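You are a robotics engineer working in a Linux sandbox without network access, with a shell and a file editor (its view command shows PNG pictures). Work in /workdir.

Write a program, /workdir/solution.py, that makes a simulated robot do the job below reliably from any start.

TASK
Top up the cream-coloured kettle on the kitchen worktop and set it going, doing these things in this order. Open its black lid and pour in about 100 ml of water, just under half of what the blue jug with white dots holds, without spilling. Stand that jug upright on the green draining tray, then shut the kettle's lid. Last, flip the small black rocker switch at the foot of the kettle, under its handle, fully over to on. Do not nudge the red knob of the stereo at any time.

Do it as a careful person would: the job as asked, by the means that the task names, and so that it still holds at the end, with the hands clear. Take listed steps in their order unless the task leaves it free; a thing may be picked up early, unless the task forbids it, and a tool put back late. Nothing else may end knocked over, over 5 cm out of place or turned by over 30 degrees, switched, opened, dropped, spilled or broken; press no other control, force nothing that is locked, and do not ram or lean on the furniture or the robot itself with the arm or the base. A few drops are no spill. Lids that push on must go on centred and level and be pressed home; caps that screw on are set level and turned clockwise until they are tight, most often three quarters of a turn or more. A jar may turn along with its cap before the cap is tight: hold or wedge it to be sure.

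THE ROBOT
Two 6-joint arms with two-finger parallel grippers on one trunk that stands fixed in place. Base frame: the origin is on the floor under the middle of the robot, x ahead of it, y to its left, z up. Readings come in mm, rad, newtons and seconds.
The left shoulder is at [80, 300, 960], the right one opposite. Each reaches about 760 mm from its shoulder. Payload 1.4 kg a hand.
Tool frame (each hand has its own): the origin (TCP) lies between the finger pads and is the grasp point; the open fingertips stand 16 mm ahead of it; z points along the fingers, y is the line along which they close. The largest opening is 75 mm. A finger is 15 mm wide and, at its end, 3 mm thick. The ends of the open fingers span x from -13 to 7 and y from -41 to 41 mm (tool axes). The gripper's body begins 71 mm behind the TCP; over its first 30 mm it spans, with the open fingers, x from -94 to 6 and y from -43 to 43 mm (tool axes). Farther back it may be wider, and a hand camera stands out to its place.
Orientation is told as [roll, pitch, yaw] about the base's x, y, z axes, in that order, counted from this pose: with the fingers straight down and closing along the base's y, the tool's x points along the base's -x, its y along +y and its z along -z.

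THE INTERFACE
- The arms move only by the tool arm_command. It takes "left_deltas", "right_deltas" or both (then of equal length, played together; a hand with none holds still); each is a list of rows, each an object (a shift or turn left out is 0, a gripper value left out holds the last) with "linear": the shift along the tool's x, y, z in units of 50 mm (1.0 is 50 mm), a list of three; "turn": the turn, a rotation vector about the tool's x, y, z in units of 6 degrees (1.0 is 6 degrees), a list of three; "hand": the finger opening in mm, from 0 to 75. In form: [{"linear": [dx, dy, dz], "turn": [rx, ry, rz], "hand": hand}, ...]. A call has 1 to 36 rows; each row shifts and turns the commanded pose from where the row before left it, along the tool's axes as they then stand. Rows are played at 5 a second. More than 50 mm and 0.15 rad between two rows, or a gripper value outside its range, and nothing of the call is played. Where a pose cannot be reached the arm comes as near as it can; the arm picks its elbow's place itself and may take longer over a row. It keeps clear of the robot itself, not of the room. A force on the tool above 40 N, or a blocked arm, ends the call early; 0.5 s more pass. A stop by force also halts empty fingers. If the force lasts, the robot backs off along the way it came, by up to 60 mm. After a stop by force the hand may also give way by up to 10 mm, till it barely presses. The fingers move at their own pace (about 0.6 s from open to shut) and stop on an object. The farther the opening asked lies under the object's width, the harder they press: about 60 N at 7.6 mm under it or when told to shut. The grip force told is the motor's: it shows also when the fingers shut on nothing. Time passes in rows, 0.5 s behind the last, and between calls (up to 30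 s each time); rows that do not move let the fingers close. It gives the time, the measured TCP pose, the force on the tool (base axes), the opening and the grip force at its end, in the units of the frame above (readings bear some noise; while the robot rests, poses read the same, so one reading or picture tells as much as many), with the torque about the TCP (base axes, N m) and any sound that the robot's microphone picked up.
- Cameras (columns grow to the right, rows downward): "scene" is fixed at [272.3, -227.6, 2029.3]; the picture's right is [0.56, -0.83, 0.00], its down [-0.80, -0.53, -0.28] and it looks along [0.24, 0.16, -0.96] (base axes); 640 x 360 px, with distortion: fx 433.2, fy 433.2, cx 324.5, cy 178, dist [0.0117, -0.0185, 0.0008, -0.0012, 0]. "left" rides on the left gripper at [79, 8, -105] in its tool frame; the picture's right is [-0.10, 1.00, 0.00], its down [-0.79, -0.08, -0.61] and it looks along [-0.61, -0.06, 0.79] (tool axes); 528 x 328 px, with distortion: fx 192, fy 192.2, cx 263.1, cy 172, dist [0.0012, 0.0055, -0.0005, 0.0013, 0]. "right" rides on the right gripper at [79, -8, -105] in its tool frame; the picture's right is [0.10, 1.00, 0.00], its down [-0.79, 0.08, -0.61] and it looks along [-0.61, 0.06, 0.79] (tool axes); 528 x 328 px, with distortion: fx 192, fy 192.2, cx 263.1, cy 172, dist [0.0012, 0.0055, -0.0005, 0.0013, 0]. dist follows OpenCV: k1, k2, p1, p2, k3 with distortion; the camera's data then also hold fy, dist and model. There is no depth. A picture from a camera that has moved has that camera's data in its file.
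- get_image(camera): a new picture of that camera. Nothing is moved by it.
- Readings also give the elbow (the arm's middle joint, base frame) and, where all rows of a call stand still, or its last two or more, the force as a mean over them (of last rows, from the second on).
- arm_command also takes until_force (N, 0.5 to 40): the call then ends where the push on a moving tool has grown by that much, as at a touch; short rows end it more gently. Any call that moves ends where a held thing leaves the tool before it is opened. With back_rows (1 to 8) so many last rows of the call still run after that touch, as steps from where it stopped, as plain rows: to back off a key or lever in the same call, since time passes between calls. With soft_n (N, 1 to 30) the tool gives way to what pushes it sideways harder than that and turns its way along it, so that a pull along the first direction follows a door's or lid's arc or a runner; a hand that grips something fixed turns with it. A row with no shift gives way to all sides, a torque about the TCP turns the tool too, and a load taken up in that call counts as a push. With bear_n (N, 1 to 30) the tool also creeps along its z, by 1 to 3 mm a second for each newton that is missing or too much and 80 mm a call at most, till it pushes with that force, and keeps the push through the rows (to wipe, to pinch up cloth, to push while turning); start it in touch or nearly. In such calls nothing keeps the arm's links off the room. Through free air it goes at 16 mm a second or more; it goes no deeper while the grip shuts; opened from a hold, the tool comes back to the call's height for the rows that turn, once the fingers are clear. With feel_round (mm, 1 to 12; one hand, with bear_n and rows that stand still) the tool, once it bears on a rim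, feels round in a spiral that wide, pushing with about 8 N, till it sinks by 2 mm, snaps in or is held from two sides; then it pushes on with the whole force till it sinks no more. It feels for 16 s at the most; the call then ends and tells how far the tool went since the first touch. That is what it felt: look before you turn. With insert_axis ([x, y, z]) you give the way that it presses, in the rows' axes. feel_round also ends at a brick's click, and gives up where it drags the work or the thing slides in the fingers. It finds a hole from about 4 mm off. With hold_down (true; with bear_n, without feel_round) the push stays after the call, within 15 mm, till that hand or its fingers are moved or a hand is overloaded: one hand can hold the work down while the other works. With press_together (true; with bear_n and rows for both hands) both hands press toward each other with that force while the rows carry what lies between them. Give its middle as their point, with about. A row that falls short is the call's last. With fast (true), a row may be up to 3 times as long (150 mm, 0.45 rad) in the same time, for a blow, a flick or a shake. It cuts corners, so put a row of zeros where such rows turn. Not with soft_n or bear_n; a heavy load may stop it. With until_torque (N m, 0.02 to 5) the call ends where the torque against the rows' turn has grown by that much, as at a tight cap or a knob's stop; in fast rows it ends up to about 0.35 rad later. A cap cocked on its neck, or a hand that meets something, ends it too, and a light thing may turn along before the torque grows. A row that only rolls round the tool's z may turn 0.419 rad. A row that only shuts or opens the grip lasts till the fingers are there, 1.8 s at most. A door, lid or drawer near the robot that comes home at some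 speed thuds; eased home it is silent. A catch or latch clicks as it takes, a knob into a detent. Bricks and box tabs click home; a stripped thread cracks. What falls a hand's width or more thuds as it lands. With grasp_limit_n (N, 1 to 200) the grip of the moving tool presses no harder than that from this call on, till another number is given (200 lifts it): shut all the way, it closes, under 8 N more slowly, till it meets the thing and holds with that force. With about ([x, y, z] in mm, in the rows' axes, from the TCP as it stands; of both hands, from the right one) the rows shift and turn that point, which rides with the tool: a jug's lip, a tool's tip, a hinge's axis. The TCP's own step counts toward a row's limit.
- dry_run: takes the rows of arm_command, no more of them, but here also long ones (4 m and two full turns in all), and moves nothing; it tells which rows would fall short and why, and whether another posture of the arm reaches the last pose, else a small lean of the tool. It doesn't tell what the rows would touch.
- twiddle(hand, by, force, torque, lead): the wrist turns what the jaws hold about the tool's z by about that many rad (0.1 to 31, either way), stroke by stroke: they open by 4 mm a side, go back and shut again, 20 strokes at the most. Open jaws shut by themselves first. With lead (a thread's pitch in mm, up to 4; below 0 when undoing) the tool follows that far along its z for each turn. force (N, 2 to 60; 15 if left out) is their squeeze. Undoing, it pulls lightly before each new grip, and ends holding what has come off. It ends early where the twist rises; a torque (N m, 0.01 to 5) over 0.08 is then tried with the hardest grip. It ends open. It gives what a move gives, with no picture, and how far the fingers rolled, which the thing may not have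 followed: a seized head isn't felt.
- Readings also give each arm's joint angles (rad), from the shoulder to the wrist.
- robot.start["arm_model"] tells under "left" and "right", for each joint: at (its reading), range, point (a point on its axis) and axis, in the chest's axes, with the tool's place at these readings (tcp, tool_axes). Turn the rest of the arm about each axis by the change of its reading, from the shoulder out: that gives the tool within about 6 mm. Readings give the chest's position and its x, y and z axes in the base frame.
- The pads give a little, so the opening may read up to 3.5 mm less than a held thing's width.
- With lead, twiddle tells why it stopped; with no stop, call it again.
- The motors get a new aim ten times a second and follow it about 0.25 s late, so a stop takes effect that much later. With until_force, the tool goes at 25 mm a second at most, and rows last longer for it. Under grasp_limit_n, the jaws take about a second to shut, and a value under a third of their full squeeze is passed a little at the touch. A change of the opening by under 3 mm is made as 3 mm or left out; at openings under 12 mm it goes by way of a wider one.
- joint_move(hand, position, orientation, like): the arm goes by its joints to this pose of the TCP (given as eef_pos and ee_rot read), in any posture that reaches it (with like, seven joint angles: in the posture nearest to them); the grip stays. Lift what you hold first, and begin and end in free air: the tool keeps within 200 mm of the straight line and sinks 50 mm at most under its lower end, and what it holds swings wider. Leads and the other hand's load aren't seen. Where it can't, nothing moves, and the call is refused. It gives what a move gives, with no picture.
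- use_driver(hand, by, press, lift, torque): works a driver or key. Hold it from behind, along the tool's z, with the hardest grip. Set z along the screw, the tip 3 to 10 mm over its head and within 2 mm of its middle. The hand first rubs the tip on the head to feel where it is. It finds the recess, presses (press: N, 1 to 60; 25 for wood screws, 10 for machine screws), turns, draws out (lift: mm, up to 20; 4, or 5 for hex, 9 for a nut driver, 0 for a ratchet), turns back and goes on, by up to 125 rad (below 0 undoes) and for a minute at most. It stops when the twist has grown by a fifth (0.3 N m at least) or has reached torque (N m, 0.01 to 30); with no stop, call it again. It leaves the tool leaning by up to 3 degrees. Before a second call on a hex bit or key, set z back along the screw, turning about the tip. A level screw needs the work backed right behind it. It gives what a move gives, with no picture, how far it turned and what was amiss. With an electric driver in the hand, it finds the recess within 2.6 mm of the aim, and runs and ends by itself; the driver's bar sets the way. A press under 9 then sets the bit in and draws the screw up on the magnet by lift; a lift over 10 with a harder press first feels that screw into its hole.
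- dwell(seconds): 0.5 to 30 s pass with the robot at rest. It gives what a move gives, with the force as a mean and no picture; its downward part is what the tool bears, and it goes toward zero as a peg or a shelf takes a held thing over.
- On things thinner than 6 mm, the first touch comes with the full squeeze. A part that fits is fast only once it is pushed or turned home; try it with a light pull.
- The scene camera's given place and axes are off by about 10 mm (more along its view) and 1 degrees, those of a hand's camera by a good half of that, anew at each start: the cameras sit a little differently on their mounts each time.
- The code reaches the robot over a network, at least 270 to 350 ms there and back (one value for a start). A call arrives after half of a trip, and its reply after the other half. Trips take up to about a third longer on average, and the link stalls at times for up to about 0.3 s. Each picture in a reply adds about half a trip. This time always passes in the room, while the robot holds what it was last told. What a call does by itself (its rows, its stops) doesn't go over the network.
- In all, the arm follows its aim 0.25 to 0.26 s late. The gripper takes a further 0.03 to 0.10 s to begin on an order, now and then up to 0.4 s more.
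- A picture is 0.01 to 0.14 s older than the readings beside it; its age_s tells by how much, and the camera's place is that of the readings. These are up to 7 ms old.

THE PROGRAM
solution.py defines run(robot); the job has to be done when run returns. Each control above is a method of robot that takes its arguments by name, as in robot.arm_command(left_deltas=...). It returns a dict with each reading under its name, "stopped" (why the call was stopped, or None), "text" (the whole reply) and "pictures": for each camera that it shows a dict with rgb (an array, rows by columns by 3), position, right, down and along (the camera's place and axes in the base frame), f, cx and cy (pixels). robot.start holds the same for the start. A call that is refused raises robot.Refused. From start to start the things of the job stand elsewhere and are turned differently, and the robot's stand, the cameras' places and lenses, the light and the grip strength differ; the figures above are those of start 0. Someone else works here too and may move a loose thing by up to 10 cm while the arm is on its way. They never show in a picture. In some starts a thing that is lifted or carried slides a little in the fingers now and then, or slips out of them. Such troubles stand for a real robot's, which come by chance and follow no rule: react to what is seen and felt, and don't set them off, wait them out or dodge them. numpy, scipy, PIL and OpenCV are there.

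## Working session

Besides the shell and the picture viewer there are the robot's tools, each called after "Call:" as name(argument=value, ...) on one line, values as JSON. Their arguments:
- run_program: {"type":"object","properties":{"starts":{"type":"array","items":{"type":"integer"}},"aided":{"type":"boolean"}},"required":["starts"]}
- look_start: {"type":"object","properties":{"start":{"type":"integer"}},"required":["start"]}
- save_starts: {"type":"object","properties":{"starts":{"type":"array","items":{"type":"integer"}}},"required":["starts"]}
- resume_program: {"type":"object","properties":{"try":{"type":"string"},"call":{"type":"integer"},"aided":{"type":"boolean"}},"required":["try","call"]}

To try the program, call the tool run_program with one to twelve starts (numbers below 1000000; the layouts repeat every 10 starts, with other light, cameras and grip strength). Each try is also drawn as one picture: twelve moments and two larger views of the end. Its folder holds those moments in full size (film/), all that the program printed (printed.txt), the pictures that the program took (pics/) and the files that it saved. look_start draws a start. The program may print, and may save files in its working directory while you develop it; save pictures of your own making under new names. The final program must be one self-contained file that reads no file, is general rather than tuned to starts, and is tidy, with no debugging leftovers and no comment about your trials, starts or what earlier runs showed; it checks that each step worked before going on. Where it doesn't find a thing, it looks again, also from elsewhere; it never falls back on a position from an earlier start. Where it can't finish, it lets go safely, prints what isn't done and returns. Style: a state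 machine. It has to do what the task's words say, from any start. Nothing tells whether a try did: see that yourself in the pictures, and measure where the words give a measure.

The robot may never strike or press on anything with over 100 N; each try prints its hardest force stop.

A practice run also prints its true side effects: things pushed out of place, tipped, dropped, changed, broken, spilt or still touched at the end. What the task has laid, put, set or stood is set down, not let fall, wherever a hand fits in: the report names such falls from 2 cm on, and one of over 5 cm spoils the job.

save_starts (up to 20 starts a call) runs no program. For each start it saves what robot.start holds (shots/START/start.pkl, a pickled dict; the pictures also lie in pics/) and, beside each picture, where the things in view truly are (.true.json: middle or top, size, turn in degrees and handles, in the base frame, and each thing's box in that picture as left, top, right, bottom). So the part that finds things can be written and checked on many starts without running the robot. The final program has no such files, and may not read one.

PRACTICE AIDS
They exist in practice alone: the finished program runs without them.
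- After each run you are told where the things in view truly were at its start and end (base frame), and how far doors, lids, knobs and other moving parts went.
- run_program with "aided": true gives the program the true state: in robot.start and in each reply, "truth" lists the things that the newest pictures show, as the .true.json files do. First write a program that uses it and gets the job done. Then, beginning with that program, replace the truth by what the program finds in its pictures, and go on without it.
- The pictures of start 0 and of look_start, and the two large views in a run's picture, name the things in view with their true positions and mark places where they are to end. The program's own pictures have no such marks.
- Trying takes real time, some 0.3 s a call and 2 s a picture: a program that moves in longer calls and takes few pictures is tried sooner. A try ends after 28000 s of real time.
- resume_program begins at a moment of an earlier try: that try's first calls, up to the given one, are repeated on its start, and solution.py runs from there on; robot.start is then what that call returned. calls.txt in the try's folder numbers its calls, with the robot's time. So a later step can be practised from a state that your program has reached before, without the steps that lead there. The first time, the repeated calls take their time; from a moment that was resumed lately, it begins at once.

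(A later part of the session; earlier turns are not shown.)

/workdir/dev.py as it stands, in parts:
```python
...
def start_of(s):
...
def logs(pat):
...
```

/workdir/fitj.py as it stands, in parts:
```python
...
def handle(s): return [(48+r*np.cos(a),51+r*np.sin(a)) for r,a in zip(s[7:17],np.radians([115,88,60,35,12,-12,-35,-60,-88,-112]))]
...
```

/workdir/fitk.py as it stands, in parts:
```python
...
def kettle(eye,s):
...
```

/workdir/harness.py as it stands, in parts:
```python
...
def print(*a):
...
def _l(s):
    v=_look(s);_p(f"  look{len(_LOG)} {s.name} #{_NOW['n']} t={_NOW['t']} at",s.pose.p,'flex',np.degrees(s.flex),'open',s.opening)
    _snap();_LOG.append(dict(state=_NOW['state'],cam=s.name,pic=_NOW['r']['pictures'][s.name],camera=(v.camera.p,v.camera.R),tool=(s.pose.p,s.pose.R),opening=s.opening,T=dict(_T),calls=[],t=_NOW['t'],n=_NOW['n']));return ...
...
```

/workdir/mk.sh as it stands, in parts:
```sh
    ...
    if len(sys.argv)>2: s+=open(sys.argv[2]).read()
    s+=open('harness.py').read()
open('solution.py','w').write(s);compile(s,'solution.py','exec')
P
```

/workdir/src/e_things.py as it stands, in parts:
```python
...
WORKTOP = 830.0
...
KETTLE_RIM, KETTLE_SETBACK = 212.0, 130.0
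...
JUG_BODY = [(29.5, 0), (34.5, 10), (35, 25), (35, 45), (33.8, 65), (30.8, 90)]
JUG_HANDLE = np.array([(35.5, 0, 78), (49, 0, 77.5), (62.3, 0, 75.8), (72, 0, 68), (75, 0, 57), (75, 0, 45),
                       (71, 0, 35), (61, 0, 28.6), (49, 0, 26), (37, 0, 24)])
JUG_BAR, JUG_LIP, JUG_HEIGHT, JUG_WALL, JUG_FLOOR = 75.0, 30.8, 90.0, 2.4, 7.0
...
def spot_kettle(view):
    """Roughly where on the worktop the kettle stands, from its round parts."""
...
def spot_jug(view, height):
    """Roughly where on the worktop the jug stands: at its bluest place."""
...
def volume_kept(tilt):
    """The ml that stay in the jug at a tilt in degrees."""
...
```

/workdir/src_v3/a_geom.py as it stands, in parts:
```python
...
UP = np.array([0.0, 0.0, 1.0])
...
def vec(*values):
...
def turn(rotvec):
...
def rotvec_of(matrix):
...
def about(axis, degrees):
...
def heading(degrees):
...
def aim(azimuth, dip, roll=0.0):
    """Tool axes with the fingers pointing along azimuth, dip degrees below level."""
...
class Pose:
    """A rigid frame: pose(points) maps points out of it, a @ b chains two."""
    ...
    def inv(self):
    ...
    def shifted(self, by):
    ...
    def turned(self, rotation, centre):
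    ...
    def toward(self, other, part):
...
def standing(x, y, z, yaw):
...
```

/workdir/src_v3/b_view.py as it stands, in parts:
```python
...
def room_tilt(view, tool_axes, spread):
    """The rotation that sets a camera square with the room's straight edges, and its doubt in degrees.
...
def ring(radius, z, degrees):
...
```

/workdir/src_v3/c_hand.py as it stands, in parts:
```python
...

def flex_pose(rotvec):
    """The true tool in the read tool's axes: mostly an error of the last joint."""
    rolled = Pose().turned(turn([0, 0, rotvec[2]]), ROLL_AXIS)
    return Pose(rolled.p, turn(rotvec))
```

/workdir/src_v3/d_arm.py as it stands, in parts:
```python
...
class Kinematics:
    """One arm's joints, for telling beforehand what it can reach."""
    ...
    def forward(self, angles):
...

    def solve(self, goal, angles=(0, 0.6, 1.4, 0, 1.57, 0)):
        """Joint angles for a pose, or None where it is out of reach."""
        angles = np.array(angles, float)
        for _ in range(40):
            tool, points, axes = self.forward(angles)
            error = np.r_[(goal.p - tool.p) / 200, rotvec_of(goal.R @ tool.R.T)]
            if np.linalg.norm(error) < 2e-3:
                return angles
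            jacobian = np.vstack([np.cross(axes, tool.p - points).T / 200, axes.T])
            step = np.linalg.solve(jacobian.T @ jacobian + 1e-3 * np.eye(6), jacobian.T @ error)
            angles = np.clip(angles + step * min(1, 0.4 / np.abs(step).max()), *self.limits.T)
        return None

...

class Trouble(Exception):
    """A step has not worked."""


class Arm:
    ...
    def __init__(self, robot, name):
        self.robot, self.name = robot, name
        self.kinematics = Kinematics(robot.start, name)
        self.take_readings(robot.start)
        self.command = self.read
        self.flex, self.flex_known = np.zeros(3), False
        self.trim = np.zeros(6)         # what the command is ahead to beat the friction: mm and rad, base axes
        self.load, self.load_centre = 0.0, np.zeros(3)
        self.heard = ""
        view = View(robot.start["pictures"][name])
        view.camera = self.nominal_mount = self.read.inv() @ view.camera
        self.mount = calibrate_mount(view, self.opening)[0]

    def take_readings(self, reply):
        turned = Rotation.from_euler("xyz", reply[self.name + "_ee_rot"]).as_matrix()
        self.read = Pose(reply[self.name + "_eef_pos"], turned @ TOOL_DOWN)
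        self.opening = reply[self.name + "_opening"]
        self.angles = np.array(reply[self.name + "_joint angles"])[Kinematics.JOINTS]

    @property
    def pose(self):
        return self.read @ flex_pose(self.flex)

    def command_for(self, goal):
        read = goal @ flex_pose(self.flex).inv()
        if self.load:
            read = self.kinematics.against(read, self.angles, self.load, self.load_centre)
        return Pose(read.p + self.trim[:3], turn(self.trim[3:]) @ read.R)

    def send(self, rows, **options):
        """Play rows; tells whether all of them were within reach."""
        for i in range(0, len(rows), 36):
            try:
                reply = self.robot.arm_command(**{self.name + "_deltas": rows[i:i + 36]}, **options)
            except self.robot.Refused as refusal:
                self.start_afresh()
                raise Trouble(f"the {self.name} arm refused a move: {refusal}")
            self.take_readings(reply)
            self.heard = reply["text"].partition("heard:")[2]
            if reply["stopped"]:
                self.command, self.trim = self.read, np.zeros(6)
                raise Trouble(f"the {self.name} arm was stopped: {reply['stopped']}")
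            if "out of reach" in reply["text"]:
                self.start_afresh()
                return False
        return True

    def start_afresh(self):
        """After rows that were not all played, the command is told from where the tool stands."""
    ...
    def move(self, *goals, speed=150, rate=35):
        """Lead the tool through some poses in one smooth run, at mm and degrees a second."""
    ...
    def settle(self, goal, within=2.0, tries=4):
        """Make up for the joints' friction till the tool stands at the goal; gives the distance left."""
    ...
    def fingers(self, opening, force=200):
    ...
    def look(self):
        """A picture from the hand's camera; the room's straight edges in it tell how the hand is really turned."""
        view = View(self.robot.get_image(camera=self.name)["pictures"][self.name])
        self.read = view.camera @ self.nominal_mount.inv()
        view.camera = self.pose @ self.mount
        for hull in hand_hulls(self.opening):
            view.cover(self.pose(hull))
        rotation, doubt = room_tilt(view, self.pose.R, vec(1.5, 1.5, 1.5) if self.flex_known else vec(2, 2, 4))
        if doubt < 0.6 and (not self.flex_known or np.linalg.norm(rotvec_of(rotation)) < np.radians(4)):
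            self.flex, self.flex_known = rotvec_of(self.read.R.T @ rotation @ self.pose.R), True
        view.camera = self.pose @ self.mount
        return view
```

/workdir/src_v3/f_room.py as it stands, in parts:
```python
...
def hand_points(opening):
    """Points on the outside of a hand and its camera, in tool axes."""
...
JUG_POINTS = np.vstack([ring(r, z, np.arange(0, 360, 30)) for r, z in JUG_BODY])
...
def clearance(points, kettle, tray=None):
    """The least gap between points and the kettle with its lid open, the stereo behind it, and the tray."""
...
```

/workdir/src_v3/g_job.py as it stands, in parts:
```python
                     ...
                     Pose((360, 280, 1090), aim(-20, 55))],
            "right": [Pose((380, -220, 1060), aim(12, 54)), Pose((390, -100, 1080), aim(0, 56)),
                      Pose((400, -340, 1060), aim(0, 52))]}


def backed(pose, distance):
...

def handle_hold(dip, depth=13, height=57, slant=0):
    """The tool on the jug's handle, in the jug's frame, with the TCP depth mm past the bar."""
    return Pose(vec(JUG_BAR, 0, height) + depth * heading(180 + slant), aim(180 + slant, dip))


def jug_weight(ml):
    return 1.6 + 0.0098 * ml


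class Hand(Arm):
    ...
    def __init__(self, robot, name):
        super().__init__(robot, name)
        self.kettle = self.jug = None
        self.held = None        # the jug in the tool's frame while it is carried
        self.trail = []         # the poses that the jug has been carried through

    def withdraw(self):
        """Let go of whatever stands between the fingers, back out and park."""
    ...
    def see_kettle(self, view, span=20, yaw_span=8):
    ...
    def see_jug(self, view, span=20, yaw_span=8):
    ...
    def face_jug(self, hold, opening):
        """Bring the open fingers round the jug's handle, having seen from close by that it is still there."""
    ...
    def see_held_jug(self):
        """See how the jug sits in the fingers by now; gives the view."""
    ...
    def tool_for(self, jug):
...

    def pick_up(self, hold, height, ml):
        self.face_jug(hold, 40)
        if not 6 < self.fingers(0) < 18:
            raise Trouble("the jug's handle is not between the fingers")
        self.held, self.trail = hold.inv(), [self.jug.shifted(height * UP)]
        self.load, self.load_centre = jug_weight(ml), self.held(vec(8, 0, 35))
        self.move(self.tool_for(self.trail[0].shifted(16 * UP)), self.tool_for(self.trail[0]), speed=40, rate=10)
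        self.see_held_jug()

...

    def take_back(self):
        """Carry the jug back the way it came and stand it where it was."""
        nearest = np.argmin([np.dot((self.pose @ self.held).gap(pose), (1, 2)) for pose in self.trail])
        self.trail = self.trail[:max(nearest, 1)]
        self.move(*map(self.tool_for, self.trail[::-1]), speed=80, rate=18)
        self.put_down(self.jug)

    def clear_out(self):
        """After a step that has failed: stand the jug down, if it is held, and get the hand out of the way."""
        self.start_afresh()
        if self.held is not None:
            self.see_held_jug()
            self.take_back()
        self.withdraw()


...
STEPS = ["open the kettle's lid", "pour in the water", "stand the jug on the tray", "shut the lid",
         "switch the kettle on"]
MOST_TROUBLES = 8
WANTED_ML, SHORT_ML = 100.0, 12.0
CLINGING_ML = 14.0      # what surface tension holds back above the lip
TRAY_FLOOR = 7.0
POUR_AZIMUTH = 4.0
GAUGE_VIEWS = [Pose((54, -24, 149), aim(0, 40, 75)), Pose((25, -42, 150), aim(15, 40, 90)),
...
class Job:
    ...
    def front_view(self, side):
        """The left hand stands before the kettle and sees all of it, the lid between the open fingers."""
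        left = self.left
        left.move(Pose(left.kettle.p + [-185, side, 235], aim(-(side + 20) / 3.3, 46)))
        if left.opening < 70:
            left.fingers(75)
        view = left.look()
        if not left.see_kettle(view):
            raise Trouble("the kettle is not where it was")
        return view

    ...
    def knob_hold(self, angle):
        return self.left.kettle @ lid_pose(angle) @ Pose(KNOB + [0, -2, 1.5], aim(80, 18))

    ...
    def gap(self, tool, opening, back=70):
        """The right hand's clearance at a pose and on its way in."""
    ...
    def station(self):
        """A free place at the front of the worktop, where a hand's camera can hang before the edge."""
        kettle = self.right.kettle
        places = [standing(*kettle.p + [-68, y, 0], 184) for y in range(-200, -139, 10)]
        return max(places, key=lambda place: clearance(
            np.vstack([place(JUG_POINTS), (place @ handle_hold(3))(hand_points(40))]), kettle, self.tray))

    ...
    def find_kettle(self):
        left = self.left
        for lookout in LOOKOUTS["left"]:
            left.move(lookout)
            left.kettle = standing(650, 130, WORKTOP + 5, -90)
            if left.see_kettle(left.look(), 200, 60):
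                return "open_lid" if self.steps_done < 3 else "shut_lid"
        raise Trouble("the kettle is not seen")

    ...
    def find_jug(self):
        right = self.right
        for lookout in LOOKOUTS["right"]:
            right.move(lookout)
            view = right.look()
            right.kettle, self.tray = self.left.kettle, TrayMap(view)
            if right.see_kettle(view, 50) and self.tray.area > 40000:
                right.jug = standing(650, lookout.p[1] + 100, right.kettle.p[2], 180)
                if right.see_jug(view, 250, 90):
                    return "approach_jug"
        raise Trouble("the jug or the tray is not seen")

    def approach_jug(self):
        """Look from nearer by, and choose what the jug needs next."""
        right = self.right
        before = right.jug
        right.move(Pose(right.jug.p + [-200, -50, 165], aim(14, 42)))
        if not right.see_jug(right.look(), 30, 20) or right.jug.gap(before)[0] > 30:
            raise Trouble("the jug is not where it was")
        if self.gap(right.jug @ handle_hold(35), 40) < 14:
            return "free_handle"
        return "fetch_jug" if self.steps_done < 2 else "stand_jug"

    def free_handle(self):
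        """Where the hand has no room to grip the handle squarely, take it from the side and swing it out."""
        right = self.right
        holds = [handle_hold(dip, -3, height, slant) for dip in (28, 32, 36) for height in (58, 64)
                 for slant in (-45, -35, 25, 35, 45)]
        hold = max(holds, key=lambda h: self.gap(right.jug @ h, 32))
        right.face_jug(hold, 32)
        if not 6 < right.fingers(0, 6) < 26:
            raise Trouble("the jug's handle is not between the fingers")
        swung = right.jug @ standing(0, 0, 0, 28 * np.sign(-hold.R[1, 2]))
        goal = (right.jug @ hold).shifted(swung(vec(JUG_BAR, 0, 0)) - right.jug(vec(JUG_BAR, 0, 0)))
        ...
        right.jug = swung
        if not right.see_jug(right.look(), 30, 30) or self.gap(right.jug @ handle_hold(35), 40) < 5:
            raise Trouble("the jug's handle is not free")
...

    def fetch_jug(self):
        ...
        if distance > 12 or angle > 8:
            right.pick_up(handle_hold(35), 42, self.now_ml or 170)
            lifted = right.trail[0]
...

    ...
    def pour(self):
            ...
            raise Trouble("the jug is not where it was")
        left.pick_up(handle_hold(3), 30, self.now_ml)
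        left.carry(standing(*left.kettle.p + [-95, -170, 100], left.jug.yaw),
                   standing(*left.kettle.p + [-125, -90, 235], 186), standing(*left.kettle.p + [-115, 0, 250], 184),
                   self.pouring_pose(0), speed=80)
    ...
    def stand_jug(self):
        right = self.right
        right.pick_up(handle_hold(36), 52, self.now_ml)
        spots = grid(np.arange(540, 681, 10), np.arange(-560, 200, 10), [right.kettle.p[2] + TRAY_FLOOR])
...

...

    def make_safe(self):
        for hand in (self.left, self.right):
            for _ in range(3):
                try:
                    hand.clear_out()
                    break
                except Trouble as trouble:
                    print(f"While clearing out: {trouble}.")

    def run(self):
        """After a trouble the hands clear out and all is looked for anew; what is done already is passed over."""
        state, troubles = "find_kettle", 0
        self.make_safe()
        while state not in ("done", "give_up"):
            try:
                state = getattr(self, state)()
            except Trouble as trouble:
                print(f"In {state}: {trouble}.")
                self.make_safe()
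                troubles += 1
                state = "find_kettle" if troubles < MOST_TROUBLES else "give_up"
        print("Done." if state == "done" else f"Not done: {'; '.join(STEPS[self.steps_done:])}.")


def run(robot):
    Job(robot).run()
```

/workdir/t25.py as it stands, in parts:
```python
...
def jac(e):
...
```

View /workdir/pics/z.png

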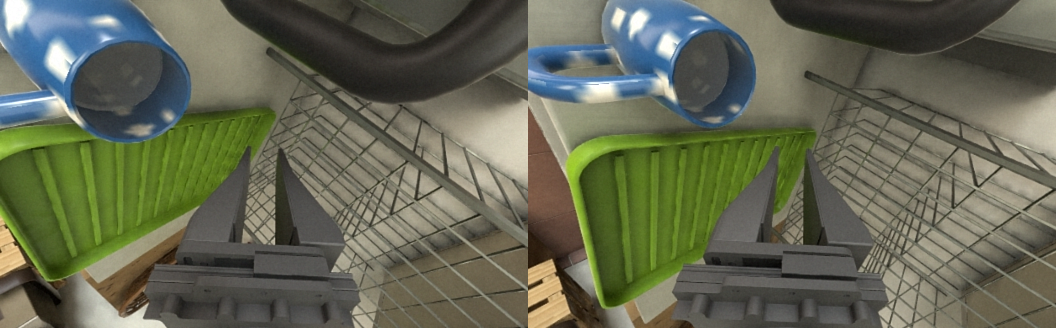

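```bash
cd /workdir && cat t24.py t25.py | head -90; python3 t25.py 2>&1 | tail -60
```

```text
from dev import *
import sys
D=[]
for s in range(12):
    d,_=start_of(s);KK={h:Kinematics(d,h) for h in('left','right')};q={h:KK[h].at for h in KK}
    for v in logs(f'021_start{s}'):
        nom=mounts(s)[v.cam][0];read=View(v.e['pic']).camera@nom.inv()
        a=KK[v.cam].solve(read,q[v.cam])
        if a is None:a=KK[v.cam].solve(read)
        if a is None:continue
        q[v.cam]=a
        Q,sd=room_tilt(v,v.tool.R,vec(1.5,1.5,1.5))
        if sd>.6 or np.linalg.norm(rotvec_of(Q))>.03:continue
        rot=rotvec_of(Q@v.tool.R@read.R.T);pos=None;what=''
        for fn,name,off in(('find_kettle','kettle',31.3),('find_jug','coffee bean jug',22.5)):
            r=called(v,fn);t=v.T.get(name)
            if r and r[1]>.6 and t and t['tilt']==0 and pos is None:
                c=vec(*t['centre'])-off*heading(t['yaw']);c[2]=830 if name=='kettle' else t['foot_top_z'][0]
                pos=v.tool.p+(c-r[0].p)-read.p;what=name[0];rng=np.linalg.norm(c-v.camera.p)
                if np.linalg.norm(pos)>45:pos=None
        D.append(dict(s=s,h=v.cam,q=a,read=(read.p,read.R),rot=rot,pos=pos,what=what,state=v.state,i=v.i,sd=sd,held=bool(called(v,'find_held_jug')),rng=rng if pos is not None else 0))
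pickle.dump(D,open('/tmp/D.pkl','wb'));print(len(D))
from dev import *
D=pickle.load(open('/tmp/D.pkl','rb'))
d,_=start_of(0);KK={h:Kinematics(d,h) for h in('left','right')}
def jac(e):
    t,P,A=KK[e['h']].forward(e['q']);J=np.vstack([np.cross(A,t.p-P).T,A.T])
    return J*np.r_[[np.pi/180]*3,[1]*3][:,None],t,P,A   # mm & deg per deg
for model in('joints','joints+tool','joints+base'):
  allr=[];allp=[]
  for s in range(12):
    for h in('left','right'):
        E=[e for e in D if e['s']==s and e['h']==h and not e['held']]
        if len(E)<5:continue
        rows=[];y=[];w=[];kind=[]
        for e in E:
            J,t,P,A=jac(e)
            if 'tool' in model:
                J=np.c_[J,np.vstack([np.cross(t.R.T[:2],t.p-P[5]).T*np.pi/180,t.R[:,:2]])]
            if 'base' in model:J=np.c_[J,np.eye(6)[:,:3]*3]
            rows+=list(J[3:]);y+=list(np.degrees(e['rot']));w+=[1/.4]*3;kind+=[0]*3
            if e['pos'] is not None:rows+=list(J[:3]);y+=list(e['pos']);w+=[1/2.5]*3;kind+=[1]*3
        A_,y,w,kind=map(np.array,(rows,y,w,kind));n=A_.shape[1]
        x=np.linalg.solve((A_*w[:,None]**2).T@A_+np.eye(n)/9,(A_*w[:,None]**2).T@y);r=y-A_@x
        allr+=list(r[kind==0]);allp+=list(r[kind==1])
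        if model!='joints+base':print(model,s,h[0],len(E),x.round(1),'rms %.2f deg %.1f mm'%(r[kind==0].std(),np.sqrt((r[kind==1]**2).mean()))) if s<8 and (model=='joints' or h=='left') else 0
  print(model,'ALL',np.std(allr),np.std(allp),np.reshape(allp,(-1,3)).mean(0),np.reshape(allp,(-1,3)).std(0))
joints 0 l 27 [-0.8 -0.7  1.3  0.  -1.6  6. ] rms 0.19 deg 2.3 mm
joints 0 r 7 [ 0.4  2.3 -2.3  3.1  1.7 -2. ] rms 0.14 deg 2.7 mm
joints 1 l 18 [ 0.5 -0.7  1.2 -0.3  1.5  1.5] rms 0.14 deg 0.8 mm
joints 1 r 27 [-0.6  1.6 -1.5  2.9 -0.2  1.4] rms 0.21 deg 2.0 mm
joints 2 l 21 [-0.9  0.3  0.2  1.1 -1.4  2.2] rms 0.23 deg 1.5 mm
joints 2 r 27 [-0.1 -1.2  1.3 -1.3 -0.9  2.1] rms 0.30 deg 4.0 mm
joints 3 l 27 [ 1.2  0.5  0.1  0.8  3.1 -0.5] rms 0.23 deg 1.5 mm
joints 3 r 13 [ 0.2  0.3  0.1  0.6  0.5 -1.2] rms 0.25 deg 3.0 mm
joints 4 l 21 [-0.1 -1.   1.1 -0.3 -1.   0.6] rms 0.21 deg 1.9 mm
joints 4 r 26 [ 0.1 -3.   3.4 -3.3 -1.3  1.3] rms 0.35 deg 5.0 mm
joints 5 l 22 [ 0.6  0.5  0.3  0.9  1.6 -1.1] rms 0.19 deg 1.7 mm
joints 5 r 28 [ 1.  -1.3  1.5 -1.6  1.2 -0.5] rms 0.32 deg 3.2 mm
joints 6 l 20 [ 0.7 -4.1  3.4 -3.6 -2.5  0.5] rms 0.32 deg 1.9 mm
joints 6 r 16 [ 0.2 -1.5  2.2 -1.4  0.4 -1.2] rms 0.20 deg 3.2 mm
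joints 7 l 21 [ 0.1  1.9 -1.3  2.9  0.6 -3.1] rms 0.14 deg 1.4 mm
joints 7 r 14 [-1.2  2.5 -2.3  4.3 -0.9 -1.7] rms 0.24 deg 5.7 mm
joints ALL 0.26213291833410485 2.7260470091412388 [-0.47  0.01 -0.17] [2.39 2.79 2.94]
joints+tool 0 l 27 [-0.8 -0.6  1.3  0.1 -1.5  6.   0.1 -0.1] rms 0.19 deg 2.3 mm
joints+tool 1 l 18 [ 0.6 -0.8  1.3 -0.6  1.8  1.5  0.2  0.3] rms 0.13 deg 0.8 mm
joints+tool 2 l 21 [-0.9  0.4  0.   1.5 -1.1  2.2  0.4 -0.3] rms 0.23 deg 1.5 mm
joints+tool 3 l 27 [ 1.1  0.7 -0.4  1.9  2.4 -0.2 -0.4 -1.1] rms 0.20 deg 1.3 mm
joints+tool 4 l 21 [-0.1 -1.   1.  -0.1 -1.   0.6  0.1 -0.2] rms 0.21 deg 1.9 mm
joints+tool 5 l 22 [ 0.6  0.6 -0.   1.6  1.1 -0.9 -0.3 -0.8] rms 0.17 deg 1.5 mm
joints+tool 6 l 20 [ 0.7 -4.8  4.6 -6.2 -2.8 -0.  -0.9  1.9] rms 0.22 deg 1.9 mm
joints+tool 7 l 21 [ 0.2  1.8 -1.1  2.4  1.6 -3.1  0.8  0.7] rms 0.12 deg 1.4 mm
joints+tool ALL 0.24226308073846656 2.699480680537661 [-0.47  0.04 -0.15] [2.37 2.75 2.92]
joints+base ALL 0.24890093855262568 2.0514117597366255 [-0.01  0.   -0.01] [2.04 2.24 1.86]
```

```bash
cd /workdir && cat > t37.py <<'P'
exec(open('t25.py').read().split('for model in')[0])
def home(h):
    K=KK[h];return jac(dict(h=h,q=K.at))[0]
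for sp in (2.,4.):
 A1=[];A2=[];R1=[];R2=[]
 for s in range(12):
  for h in('left','right'):
    E=[e for e in D if e['s']==s and e['h']==h]
    J0=home(h);P=np.linalg.inv(J0.T@np.diag([1/sp**2]*3+[1/9]*3)@J0+np.eye(6)/100);x=np.zeros(6);a=[];b=[];fl=None;r1=[];r2=[]
    for e in E:
        J=jac(e)[0];H=J[3:];y=np.degrees(e['rot']);R=e['read'][1]
        if fl is not None:r1.append(np.linalg.norm(y-R@fl));r2.append(np.linalg.norm(y-H@x))
        G=P@H.T@np.linalg.inv(H@P@H.T+.09*np.eye(3));x=x+G@(y-H@x);P=P-G@H@P
        fl=R.T@y
        if e['pos'] is not None and not e['held']:
            a.append(e['pos']-R@flex_pose(np.radians(fl)).p);b.append(e['pos']-J[:3]@x)
    a,b=np.array(a),np.array(b)
    A1+=list(a-np.median(a,0));A2+=list(b-np.median(b,0));R1+=r1;R2+=r2
    if sp==2:print(s,h[0],x.round(1),'flex',np.median(a,0).round(),a.std(0).round(1),'joint',np.median(b,0).round(),b.std(0).round(1),'rot max %.1f %.1f'%(max(r1),max(r2)))
 print(sp,np.std(A1,0),np.std(A2,0),np.percentile(R1,[50,90,99]),np.percentile(R2,[50,90,99]))
P
python3 t37.py
```

```text
0 l [-0.6  0.7 -0.7  0.7 -1.6  6.1] flex [-4.  5. -4.] [3.  1.4 2.6] joint [-7. -1. -2.] [2.8 3.8 1.4] rot max 1.8 1.2
0 r [ 0.9  2.8 -3.6  3.8  2.1 -1.9] flex [  3.  -1. -14.] [4.1 3.8 3.8] joint [-1. -6. -2.] [2.8 3.4 1.9] rot max 3.5 0.7
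1 l [ 0.6  0.1 -0.1  0.1  1.6  1.5] flex [-3.  1. -2.] [0.9 1.2 0.7] joint [-3.  1. -2.] [0.8 1.2 0.5] rot max 1.0 0.5
1 r [-0.2  2.9 -3.8  4.   0.1  1.7] flex [ -0.  -6. -12.] [2.8 1.8 2.9] joint [-3. -5. -0.] [2.8 2.  4.4] rot max 2.1 0.7
2 l [-0.6  1.4 -1.3  1.4 -1.3  2.3] flex [-3.  3. -6.] [2.1 2.3 1.5] joint [-4.  3. -2.] [1.4 2.6 1. ] rot max 1.9 0.9
2 r [-0.3 -1.2  1.6 -1.7 -1.   1.9] flex [-4.  2.  1.] [2.5 3.2 4.2] joint [-4.  3.  0.] [2.5 2.9 5.4] rot max 2.6 1.4
3 l [ 0.4  1.1 -1.   1.1  2.5 -1. ] flex [-2.  1. -5.] [1.  2.3 2.2] joint [-3.  2. -2.] [2.  2.8 0.5] rot max 2.3 1.3
3 r [ 0.2  1.1 -1.4  1.4  0.5 -1.2] flex [-0.  0. -5.] [4.4 1.9 2.2] joint [-1. -1. -2.] [4.5 2.  2. ] rot max 1.7 1.2
4 l [-0.8 -0.3  0.3 -0.3 -1.5  0. ] flex [-5. -1. -0.] [1.4 1.3 1.6] joint [-5. -2. -0.] [1.4 1.4 1.6] rot max 1.4 0.8
4 r [-0.5 -2.8  3.7 -3.9 -1.6  0.7] flex [-6.  4.  4.] [2.  4.7 4.4] joint [-6.  3. -0.] [1.7 4.2 6.1] rot max 3.8 1.6
5 l [-0.2  1.3 -1.2  1.3  1.  -1.7] flex [-3.  1. -7.] [2.  1.9 1.7] joint [-4.  2. -4.] [2.  2.9 0.7] rot max 2.4 0.9
5 r [ 0.5 -1.4  1.8 -1.9  0.9 -0.8] flex [-3.  4.  3.] [1.6 2.7 2.3] joint [-3.  3.  1.] [1.6 2.9 3.8] rot max 2.8 1.4
6 l [-2.  -4.7  4.4 -4.8 -4.1 -1.7] flex [ -8. -10.  11.] [1.3 2.  2.7] joint [ -7. -15.   1.] [1.1 0.8 2.1] rot max 2.0 0.6
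6 r [-0.2 -0.8  1.1 -1.2  0.1 -1.5] flex [-3.  0.  0.] [4. 2. 1.] joint [-4.  1. -1.] [3.7 2.6 2.1] rot max 0.7 0.6
7 l [ 0.4  3.3 -3.1  3.4  0.8 -2.9] flex [ -2.   2. -11.] [1.5 2.  2.8] joint [-4.  5. -0.] [1.6 1.6 2.4] rot max 1.7 0.6
7 r [-0.3  4.3 -5.6  6.  -0.3 -1. ] flex [  1.  -9. -14.] [6.4 6.7 6.9] joint [-0. -8. -5.] [5.8 7.1 6.6] rot max 2.7 1.2
8 l [-0.6 -2.7  2.6 -2.8 -2.1 -1. ] flex [-8. -5.  6.] [1.  2.2 2.3] joint [-5. -5.  0.] [1.2 2.7 3.1] rot max 3.5 1.4
8 r [ 1.5  3.9 -5.   5.3  4.6  0.4] flex [ -1.  -5. -11.] [3.2 2.9 4. ] joint [-3. -5. -8.] [3.6 3.6 3.9] rot max 4.7 1.0
9 l [ 0.3 -0.9  0.8 -0.9  1.2 -0.5] flex [-5. -2.  3.] [3.4 1.6 1.2] joint [-3. -3. -0.] [2.8 2.5 2. ] rot max 2.6 1.3
9 r [-0.1  0.1 -0.2  0.2 -0.9  1. ] flex [-4. -0. -3.] [2.3 2.4 1. ] joint [-4.  0. -2.] [2.4 2.4 0.8] rot max 1.2 1.2
10 l [-0.9  0.3 -0.3  0.3 -1.6  6.1] flex [-4.  5. -4.] [2.7 2.4 2.5] joint [-7.  1. -3.] [2.4 3.5 1.8] rot max 2.0 1.5
10 r [ 1.   3.1 -4.   4.3  2.1 -1.6] flex [  2.  -3. -13.] [3.8 2.8 4.7] joint [-1. -8.  0.] [2.9 1.7 2.8] rot max 3.8 0.8
11 l [-0.2 -0.3  0.3 -0.3  1.2  0.8] flex [-3.  2. -2.] [0.9 0.9 1. ] joint [-4. -3. -3.] [1.  2.5 1. ] rot max 1.3 0.9
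11 r [ 0.2  2.3 -3.   3.2  0.6  1.8] flex [ 0. -4. -8.] [1.7 2.8 2.1] joint [-0. -4. -5.] [2.  2.5 2.7] rot max 3.9 1.9
2.0 [2.63 2.7  2.95] [2.53 2.92 3.31] [0.84 1.9  3.55] [0.34 0.72 1.38]
4.0 [2.63 2.7  2.95] [2.49 2.96 3.27] [0.84 1.9  3.55] [0.33 0.71 1.35]
```

```bash
cd /workdir && python3 - <<'P'
s=open('src/c_hand.py').read()
s=s[:s.index('def flex_pose')].rstrip('\n')+'\n'
open('src/c_hand.py','w').write(s)

s=open('src/d_arm.py').read()
a=s.index('    def solve(');b=s.index('class Trouble')
s=s[:a]+'''    def jacobian(self, angles):
        """The tool's pose, and how each joint shifts and turns it."""
        tool, points, axes = self.forward(angles)
        return tool, np.vstack([np.cross(axes, tool.p - points).T, axes.T])

    def solve(self, goal, angles=(0, 0.6, 1.4, 0, 1.57, 0)):
        """The joint angles that come nearest to a pose, and whether they reach it."""
        angles, scale = np.array(angles, float), 1 / vec(200, 200, 200, 1, 1, 1)
        for _ in range(40):
            tool, jacobian = self.jacobian(angles)
            error, jacobian = scale * np.r_[goal.p - tool.p, rotvec_of(goal.R @ tool.R.T)], scale[:, None] * jacobian
            if np.linalg.norm(error) < 2e-3:
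                return angles, True
            step = np.linalg.solve(jacobian.T @ jacobian + 1e-3 * np.eye(6), jacobian.T @ error)
            angles = np.clip(angles + step * min(1, 0.4 / np.abs(step).max()), *self.limits.T)
        return angles, False

    def nudged(self, pose, angles, change):
        """What becomes of a pose of the tool when its joints are turned a little farther."""
        return self.forward(angles + change)[0] @ self.forward(angles)[0].inv() @ pose

    def sag(self, angles, weight, centre):
        """How far the soft joints give way under a weight in the hand."""
        tool, points, axes = self.forward(angles)
        return -weight * np.cross(axes, tool(centre) - points) @ UP / self.STIFFNESS


'''+s[b:]
s=s.replace('''        self.flex, self.flex_known = np.zeros(3), False
''','''        self.offsets, self.offsets_known = np.zeros(6), False       # what the joints' readings are off by
        at_rest = self.kinematics.jacobian(self.angles)[1] / vec(2.5, 2.5, 2.5, 0.05, 0.05, 0.05)[:, None]
        self.offsets_doubt = self.first_doubt = np.linalg.inv(at_rest.T @ at_rest + 30 * np.eye(6))
''')
a=s.index('    @property\n    def pose');b=s.index('    def send(')
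s=s[:a]+'''    @property
    def pose(self):
        return self.kinematics.nudged(self.read, self.angles, self.offsets)

    def command_for(self, goal):
        angles = self.kinematics.solve(goal, self.angles)[0]
        sag = self.kinematics.sag(angles, self.load, self.load_centre)
        aimed = self.kinematics.nudged(goal, angles, -self.offsets - sag)
        return Pose(aimed.p + self.trim[:3], turn(self.trim[3:]) @ aimed.R)

'''+s[b:]
a=s.index('        rotation, doubt = room_tilt')
s=s[:a]+'''        spread = vec(1.2, 1.2, 1.2) if self.offsets_known else vec(2.5, 2.5, 3.5)
        rotation, doubt = room_tilt(view, self.pose.R, spread)
        if doubt < 0.6 and np.degrees(np.linalg.norm(rotvec_of(rotation))) < 3 * spread.max():
            self.learn_offsets(rotvec_of(rotation))
            view.camera = Pose((self.pose @ self.mount).p, rotation @ view.camera.R)
        return view

    def learn_offsets(self, error):
        """One step of a Kalman filter, from how much farther the tool is turned than was thought."""
        axes = self.kinematics.jacobian(self.angles + self.offsets)[1][3:]
        doubt = self.offsets_doubt + 0.01 * self.first_doubt
        gain = doubt @ axes.T @ np.linalg.inv(axes @ doubt @ axes.T + 0.005 ** 2 * np.eye(3))
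        self.offsets, self.offsets_known = self.offsets + gain @ error, True
        self.offsets_doubt = doubt - gain @ axes @ doubt
'''
open('src/d_arm.py','w').write(s)

h=open('harness.py').read().replace("'flex',np.degrees(s.flex)","'offs',np.degrees(s.offsets)")
open('harness.py','w').write(h)
P
cat > t38.py <<'P'
from dev import *
exec(open('src/g_job.py').read())
d,T=start_of(0)
HANDLE=np.vstack([JUG_HANDLE+o for o in 6*np.vstack([np.eye(3),-np.eye(3)])])
JP=np.vstack([ring(r,z,np.arange(0,360,10)) for r,z in JUG_BODY]+[HANDLE])
def pp(k,tilt,az):
    way=heading(az-90);lip=k(vec(11,3,KETTLE_RIM))
    jug=standing(*lip-JUG_LIP*way-JUG_HEIGHT*UP,az+180).turned(about(np.cross(UP,way),tilt),lip)
    return jug.shifted((lip[2]+np.interp(tilt,(0,35),(30,18))-jug(JUG_POINTS)[:,2].min())*UP)
K=Kinematics(d,'left')
def marg(t):
    a,ok=K.solve(t)
    if not ok: return -1,9
    m=np.degrees(np.minimum(a-K.limits[:,0],K.limits[:,1]-a));return m.min(),m.argmin()
hold=handle_hold(14,6,46);KS=[standing(x,y,830,-90) for x,y in((610,70),(610,220),(660,120))]
def show(f):
    k=KS[0];j=f(k);return '%3.0f/%3.0f(%2.0f j%d)'%(clearance(j(JP),k),clearance((j@hold)(hand_points(11)),k),*min(marg(f(k)@hold) for k in KS))
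for az in (-8,-2,4): print(az,*[show(lambda k:pp(k,t,az)) for t in(0,30,55,70,85)])
for yaw in (172,180,184,190):
    W=lambda k:[standing(*k.p+[-68,-200,0],yaw),standing(*k.p+[-68,-200,30],yaw),standing(*k.p+[-95,-170,100],yaw),standing(*k.p+[-125,-90,235],180),standing(*k.p+[-115,0,250],178),pp(k,0,-2)]
    print(yaw,*[show(lambda k:W(k)[i].toward(W(k)[i+1],p)) for i in range(5) for p in(0,.5)])
for yaw in (172,180,184,190):print(yaw,[marg(backed(standing(*k.p+[-68,-200,0],yaw)@hold,52)) for k in KS])
P
python3 t38.py
```

```text
-8  24/ 57(69 j4)  20/ 56(59 j4)  16/ 42(51 j4)  15/ 37(48 j4)  15/ 36(33 j5)
-2  25/ 52(60 j4)  20/ 51(50 j4)  15/ 36(42 j4)  14/ 30(39 j4)  13/ 30(34 j5)
4  25/ 46(51 j4)  20/ 46(42 j4)  15/ 31(34 j4)  13/ 24(31 j4)  13/ 23(29 j4)
172  57/109(35 j3)  56/110(39 j3)  55/113(41 j4)  55/118(41 j4)  60/132(41 j4)  57/127(37 j4)  41/125(33 j4)  30/119(39 j4)  40/122(46 j4)  16/ 73(54 j4)
180  57/120(32 j4)  56/121(32 j4)  55/123(32 j4)  55/125(32 j4)  60/138(31 j4)  57/129(32 j4)  41/125(33 j4)  30/119(39 j4)  40/122(46 j4)  16/ 73(54 j4)
184  57/125(28 j4)  56/126(28 j4)  55/128(28 j4)  55/128(27 j4)  60/140(27 j4)  57/130(30 j4)  41/125(33 j4)  30/119(39 j4)  40/122(46 j4)  16/ 73(54 j4)
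190  57/131(22 j4)  56/132(22 j4)  55/131(22 j4)  55/133(22 j4)  60/144(21 j4)  57/132(27 j4)  41/125(33 j4)  30/119(39 j4)  40/122(46 j4)  16/ 73(54 j4)
172 [(np.float64(36.89795895068366), np.int64(4)), (np.float64(35.44927290072922), np.int64(3)), (np.float64(45.334961521198466), np.int64(4))]
180 [(np.float64(27.50274505720376), np.int64(4)), (np.float64(37.317607127416736), np.int64(4)), (np.float64(34.978218237664905), np.int64(4))]
184 [(np.float64(23.345263987697717), np.int64(4)), (np.float64(32.11127646297845), np.int64(4)), (np.float64(30.26106149947993), np.int64(4))]
190 [(np.float64(17.964253466732202), np.int64(4)), (np.float64(25.113683966211674), np.int64(4)), (np.float64(23.831119557875365), np.int64(4))]
```

```bash
cd /workdir && for s in 0 1 2 3 4 5 6 7 8 9 10 11; do echo "-- $s"; awk '/^== find_jug/{exit} {print}' runs/021_start$s/log.txt | grep -A1 -E "^   shut" | grep move | cut -c9-150 | head -3;  awk '/^== find_jug/{exit} {print}' runs/021_start$s/log.txt | grep -E "find_kettle|find_angle" | tail -2 | cut -c1-130; done
```

```text
-- 0
 l #14 [ 612.9   43.8 1126.2] err [-2.1 -2.7  0.1] [-0.7  0.5 -0.7] trim [1.  0.  0.6] lag 4 F [-7.9, 5.8, -1.4]
   find_kettle (P([614.6 116.6 833.3] yaw -90.0 tilt 0.0), 0.90)  TRUE [610.  120.3] z 846.0 yaw -90.0 tilt 0
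   find_angle (85.00, 0.79)  TRUE 82.0
-- 1
 l #17 [ 612.8  145.3 1124.9] err [ 2.4  0.9 -3.4] [-1.   0.3 -0.5] trim [ 0.9 -0.4 -0.3] lag 4 F [-3.0, 2.1, -1.6]
   find_kettle (P([612.1 218.1 832.2] yaw -90.9 tilt 0.0), 0.90)  TRUE [609.5 219.3] z 846.0 yaw -91.0 tilt 0
   find_angle (81.00, 0.65)  TRUE 82.0
-- 2
 l #15 [ 608.2  146.3 1130.6] err [-3.  -2.  -1.9] [-0.6  0.7 -0.1] trim [ 1.  -0.7  0.3] lag 5 F [-5.8, 2.1, -1.3]
   find_kettle (P([612.5 217.4 835.6] yaw -90.2 tilt 0.0), 0.85)  TRUE [610.  220.3] z 846.0 yaw -90.0 tilt 0
   find_angle (83.00, 0.76)  TRUE 82.0
-- 3
 l #111 [ 602.3    1.9 1129. ] err [ 5.4  0.4 -3.4] [-2.1  0.1 -1.1] trim [ 0.6 -0.2 -2.9] lag 5 F [-0.5, 1.9, -1.2]
   find_kettle (P([607.  70. 835.] yaw -92.9 tilt 0.0), 0.82)  TRUE [603.6  71.3] z 846.0 yaw -93.0 tilt 0
   find_angle (82.00, 0.66)  TRUE 81.7
-- 4
 l #14 [ 614.2   97.4 1121.1] err [ 0.6 -3.3  1.7] [-0.9  0.3 -1.6] trim [ 1.1 -0.2  0.5] lag 3 F [-0.2, -0.3, 2.2]
   find_kettle (P([614.6 169.3 829.2] yaw -90.1 tilt 0.0), 0.90)  TRUE [610.  170.3] z 846.0 yaw -90.0 tilt 0
   find_angle (83.00, 0.69)  TRUE 82.0
-- 5
 l #14 [ 607.   101.7 1131.9] err [ 0.8 -3.3 -3.5] [-1.5  0.4 -1.3] trim [1.2 0.1 0.5] lag 5 F [-4.8, 3.7, -3.4]
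   find_kettle (P([614.5 169.1 837.8] yaw -90.5 tilt 0.0), 0.90)  TRUE [610.  170.3] z 846.0 yaw -90.0 tilt 0
   find_angle (82.00, 0.63)  TRUE 82.0
-- 6
 l #14 [ 619.6   51.9 1103.3] err [-1.8 -1.3  9.8] [-0.8 -0.4 -1. ] trim [ 1.1 -0.2  0.6] lag 10 F [4.6, -4.3, 3.7]
 l #34 [ 620.9   52.1 1103.4] err [-0.7 -5.3 10.5] [-2.  -0.9 -1.7] trim [ 1.6 -1.  -1. ] lag 12 F [-5.5, 3.3, -1.0]
   find_kettle (P([618.1 128.9 818.1] yaw -89.1 tilt 0.0), 0.92)  TRUE [610.5 119.3] z 846.0 yaw -89.0 tilt 0
   find_angle (83.00, 0.64)  TRUE 82.0
-- 7
 l #54 [ 652.4   49.  1138.3] err [ 0.  -2.4 15.3] [-2.1 -2.3 -1.1] trim [ 1.3 -0.6 -3. ] lag 18 F [1.8, -2.6, 1.5]
   find_kettle (P([657.4 118.  842.1] yaw -95.5 tilt 0.0), 0.85)  TRUE [654.7 119.2] z 846.0 yaw -95.0 tilt 0
   find_angle (84.00, 0.77)  TRUE 82.0
-- 8
 l #14 [ 617.5  150.3 1112.2] err [-0.9 -0.5  5.1] [ 0.3  0.7 -0.7] trim [ 0.9 -0.4  0.6] lag 5 F [-4.0, 2.3, 0.7]
   find_kettle (P([617.3 224.6 824. ] yaw -89.0 tilt 0.0), 0.90)  TRUE [609.5 219.3] z 846.0 yaw -89.0 tilt 0
   find_angle (84.00, 0.64)  TRUE 82.0
-- 9
 l #15 [ 613.5  101.4 1118.5] err [ 2.2 -0.5 -0.1] [-1.3  0.2 -1.3] trim [1.3 0.2 0.9] lag 2 F [-4.2, 3.0, -2.5]
   find_kettle (P([614.6 172.7 827.4] yaw -89.9 tilt 0.0), 0.85)  TRUE [610.  170.3] z 846.0 yaw -90.0 tilt 0
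   find_angle (84.00, 0.74)  TRUE 82.0
-- 10
 l #15 [ 610.5   46.3 1126.1] err [-2.5 -3.1  0.4] [-0.7  0.4 -1. ] trim [ 1.3 -0.4 -0.2] lag 5 F [-3.6, 0.5, -0.4]
   find_kettle (P([615.  115.9 832.9] yaw -89.7 tilt 0.0), 0.89)  TRUE [610.  120.3] z 846.0 yaw -90.0 tilt 0
   find_angle (81.00, 0.56)  TRUE 82.0
-- 11
 l #14 [ 610.   147.2 1124.8] err [ 2.3 -2.  -1.9] [-1.5  0.1 -0.9] trim [ 1.  -0.5  0.5] lag 3 F [-0.2, -0.4, 0.8]
   find_kettle (P([614.5 219.  832.9] yaw -90.1 tilt 0.0), 0.90)  TRUE [610.  220.3] z 846.0 yaw -90.0 tilt 0
   find_angle (82.00, 0.67)  TRUE 82.0
```

```bash
cd /workdir && python3 - <<'P'
s=open('src/g_job.py').read()
def rep(a,b,n=1):
    global s
    assert s.count(a)>=1,a
    s=s.replace(a,b)
rep('''            "right": [Pose((380, -220, 1060), aim(12, 54)), Pose((390, -100, 1080), aim(0, 56)),
                      Pose((400, -340, 1060), aim(0, 52))]}
''','''            "right": [Pose((400, -180, 1060), aim(10, 45)), Pose((400, -80, 1080), aim(0, 48)),
                      Pose((400, -340, 1060), aim(10, 48))]}
''')
rep('''def handle_hold(dip, depth=13, height=57, slant=0):''','def handle_hold(dip, depth, height, slant=0):')
rep('''def jug_weight(ml):
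    return 1.6 + 0.0098 * ml
''','''# The pads are not quite parallel: the jug only stays level where they bear on both ends of the handle's bow.
CARRYING_HOLD, POURING_HOLD = handle_hold(37, 8, 58), handle_hold(14, 6, 46)
TRIAL_GRIP = 36


def jug_weight(ml):
    return 1.6 + 0.0098 * ml
''')
rep('''        self.held = None        # the jug in the tool's frame while it is carried
''','''        self.hold = None        # the tool in the jug's frame when it was gripped
        self.held = None        # the jug in the tool's frame while it is carried
''')
a=s.index('    def pick_up(');b=s.index('    def take_back(')
s=s[:a]+'''    def droop(self):
        return (self.hold @ self.held).tilt

    def pick_up(self, hold, height, ml):
        """Lift the jug by its handle. Each grip is first tried at part of its strength, just over the worktop."""
        for rise, force in ((0, TRIAL_GRIP), (-3, TRIAL_GRIP), (3, TRIAL_GRIP), (0, 200)):
            self.hold = hold.shifted(rise * UP)
            self.face_jug(self.hold, 40)
            if not 6 < self.fingers(0, force) < 18:
                raise Trouble("the jug's handle is not between the fingers")
            self.held, self.trail = self.hold.inv(), [self.jug.shifted(height * UP)]
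            self.load, self.load_centre = jug_weight(ml), self.held(vec(8, 0, 35))
            self.move(self.tool_for(self.jug.shifted(32 * UP)), speed=30, rate=10)
            self.see_held_jug()
            if self.droop() < 7:
                self.fingers(0)
                self.move(self.tool_for(self.trail[0].shifted(10 * UP)), speed=40, rate=10)
                return
            self.held = self.hold.inv()
            self.lower(self.jug)
        raise Trouble("the jug tips in the fingers")

    def carry(self, *poses, speed=70, rate=15):
        for pose in poses:
            self.trail += [self.trail[-1].toward(pose, part) for part in (0.25, 0.5, 0.75, 1)]
        self.move(*map(self.tool_for, poses), speed=speed, rate=rate)

    def lower(self, place):
        """Lower the jug till it sinks no farther, and let go of it."""
        self.move(self.tool_for(place.shifted(2 * UP)), speed=22, rate=10)
        for depth in (10, 22, 34):
            before = self.pose.p[2]
            self.move(self.tool_for(place.shifted(-depth * UP)), speed=22, rate=10)
            if before - self.pose.p[2] < 6:
                break
        else:
            raise Trouble("nothing bears the jug")
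        place = place.shifted((self.pose.p[2] - self.tool_for(place).p[2]) * UP)
        self.load, self.trim = 0.0, np.zeros(6)
        self.move(self.tool_for(place.shifted(-2 * UP)), speed=25, rate=6)
        self.jug, self.held = place, None
        self.fingers(40)
        self.move(backed(self.pose, 55), speed=50)

    def put_down(self, place):
        """Stand the jug at a place. If it has tipped in the fingers, the place itself sets it upright again."""
        self.move(self.tool_for(place.shifted(35 * UP)), speed=50, rate=15)
        self.see_held_jug()
        if self.droop() > 10:
            self.held = self.hold.inv()
        else:
            self.settle(self.tool_for(place.shifted(30 * UP)), 6, 2)
        self.lower(place)

'''+s[b:]
rep('''        self.start_afresh()
        if self.held is not None:
            self.see_held_jug()
            self.take_back()
        self.withdraw()
''','''        self.start_afresh()
        if self.held is not None:
            self.see_held_jug()
            self.take_back()
        self.withdraw()
''')
rep('POUR_AZIMUTH = 4.0','POUR_AZIMUTH = 0.0')
rep('aim(80, 18)','aim(85, 10)')
rep('(place @ handle_hold(3))','(place @ POURING_HOLD)')
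rep('''            left.kettle = standing(650, 130, WORKTOP + 5, -90)
            if left.see_kettle(left.look(), 200, 60):''','''            view = left.look()
            left.kettle = spot_kettle(view)
            if left.see_kettle(view, 20, 45):''')
rep('''            if right.see_kettle(view, 50) and self.tray.area > 40000:
                right.jug = standing(650, lookout.p[1] + 100, right.kettle.p[2], 180)
                if right.see_jug(view, 250, 90):''','''            if right.see_kettle(view, 35) and self.tray.area > 40000:
                right.jug = spot_jug(view, right.kettle.p[2])
                if right.see_jug(view, 30, 90):''')
rep('''right.see_jug(right.look(), 30, 20) or right.jug.gap(before)[0] > 30:''','''right.see_jug(right.look(), 40, 50) or right.jug.gap(before)[0] > 55:''')
rep('right.jug @ handle_hold(35), 40)','right.jug @ CARRYING_HOLD, 40)')
rep('right.pick_up(handle_hold(35), 42,','right.pick_up(CARRYING_HOLD, 42,')
rep('left.pick_up(handle_hold(3), 30,','left.pick_up(POURING_HOLD, 35,')
rep('right.pick_up(handle_hold(36), 52,','right.pick_up(CARRYING_HOLD, 52,')
rep('right.see_jug(right.look(), 30, 30)','right.see_jug(right.look(), 30, 35)')
rep('''standing(*left.kettle.p + [-125, -90, 235], 186), standing(*left.kettle.p + [-115, 0, 250], 184),''','''standing(*left.kettle.p + [-125, -90, 240], 182), standing(*left.kettle.p + [-115, 0, 265], 180),''')
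a=s.index('    def make_safe(');b=s.index('def run(robot)')
s=s[:a]+'''    def make_safe(self):
        """Stand the jug down and park both hands; tells whether they are rid of it."""
        for hand in (self.left, self.right):
            for _ in range(4):
                try:
                    hand.clear_out()
                    break
                except Trouble as trouble:
                    print(f"While clearing out: {trouble}.")
        return self.left.held is None and self.right.held is None

    def run(self):
        """After a trouble the hands clear out and all is looked for anew; what is done already is passed over."""
        state, troubles = "find_kettle", 0
        self.make_safe()
        while state not in ("done", "give_up"):
            try:
                state = getattr(self, state)()
            except Trouble as trouble:
                print(f"In {state}: {trouble}.")
                troubles += 1
                state = "find_kettle" if self.make_safe() and troubles < MOST_TROUBLES else "give_up"
        print("Done." if state == "done" else f"Not done: {'; '.join(STEPS[self.steps_done:])}.")


'''+s[b:]
open('src/g_job.py','w').write(s)
P
python3 - <<'P'
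from dev import *
import time
for s in range(12):
    v=logs(f'021_start{s}')[0];t0=time.time();k0=spot_kettle(v);k,sh=find_kettle(v,k0,20,45);t=v.T['kettle'];c=vec(*t['centre'])-31.3*heading(t['yaw'])
    print(s,(k0.p-c)[:2].round(),(k.p-c)[:2].round(),round(k.p[2]),round(k.yaw),round(sh,2),round(time.time()-t0,1))
print([(t,round(volume_kept(t))) for t in range(60,84,2)])
P
```

```text
0 [ 9. -6.] [ 4. -6.] 833 -90 0.94 0.9
1 [ 3. -2.] [ 3. -3.] 832 -90 0.92 0.8
2 [ 4. -6.] [ 3. -5.] 835 -90 0.88 0.8
3 [ 9. -5.] [ 2. -2.] 832 -90 0.94 0.8
4 [9. 1.] [ 6. -0.] 830 -90 0.94 0.7
5 [ 8. -4.] [ 3. -3.] 835 -90 0.95 0.7
6 [8. 8.] [ 8. 10.] 819 -90 0.96 0.9
7 [ 1. -2.] [ 1. -3.] 839 -90 0.9 0.7
8 [9. 9.] [8. 7.] 826 -90 0.92 0.7
9 [9. 1.] [ 5. -0.] 828 -90 0.9 0.7
10 [ 4. -7.] [ 4. -9.] 833 -91 0.93 0.8
11 [ 4. -1.] [ 3. -4.] 832 -90 0.94 0.9
[(60, 112), (62, 103), (64, 93), (66, 84), (68, 76), (70, 67), (72, 59), (74, 52), (76, 44), (78, 37), (80, 31), (82, 25)]
```

```bash
cd /workdir && sed -i 's/^CLINGING_ML = 14.0 /CLINGING_ML = 15.0 /' src/g_job.py && ./mk.sh quiet && grep -n "flex" solution.py
```

```text
(no output)
```

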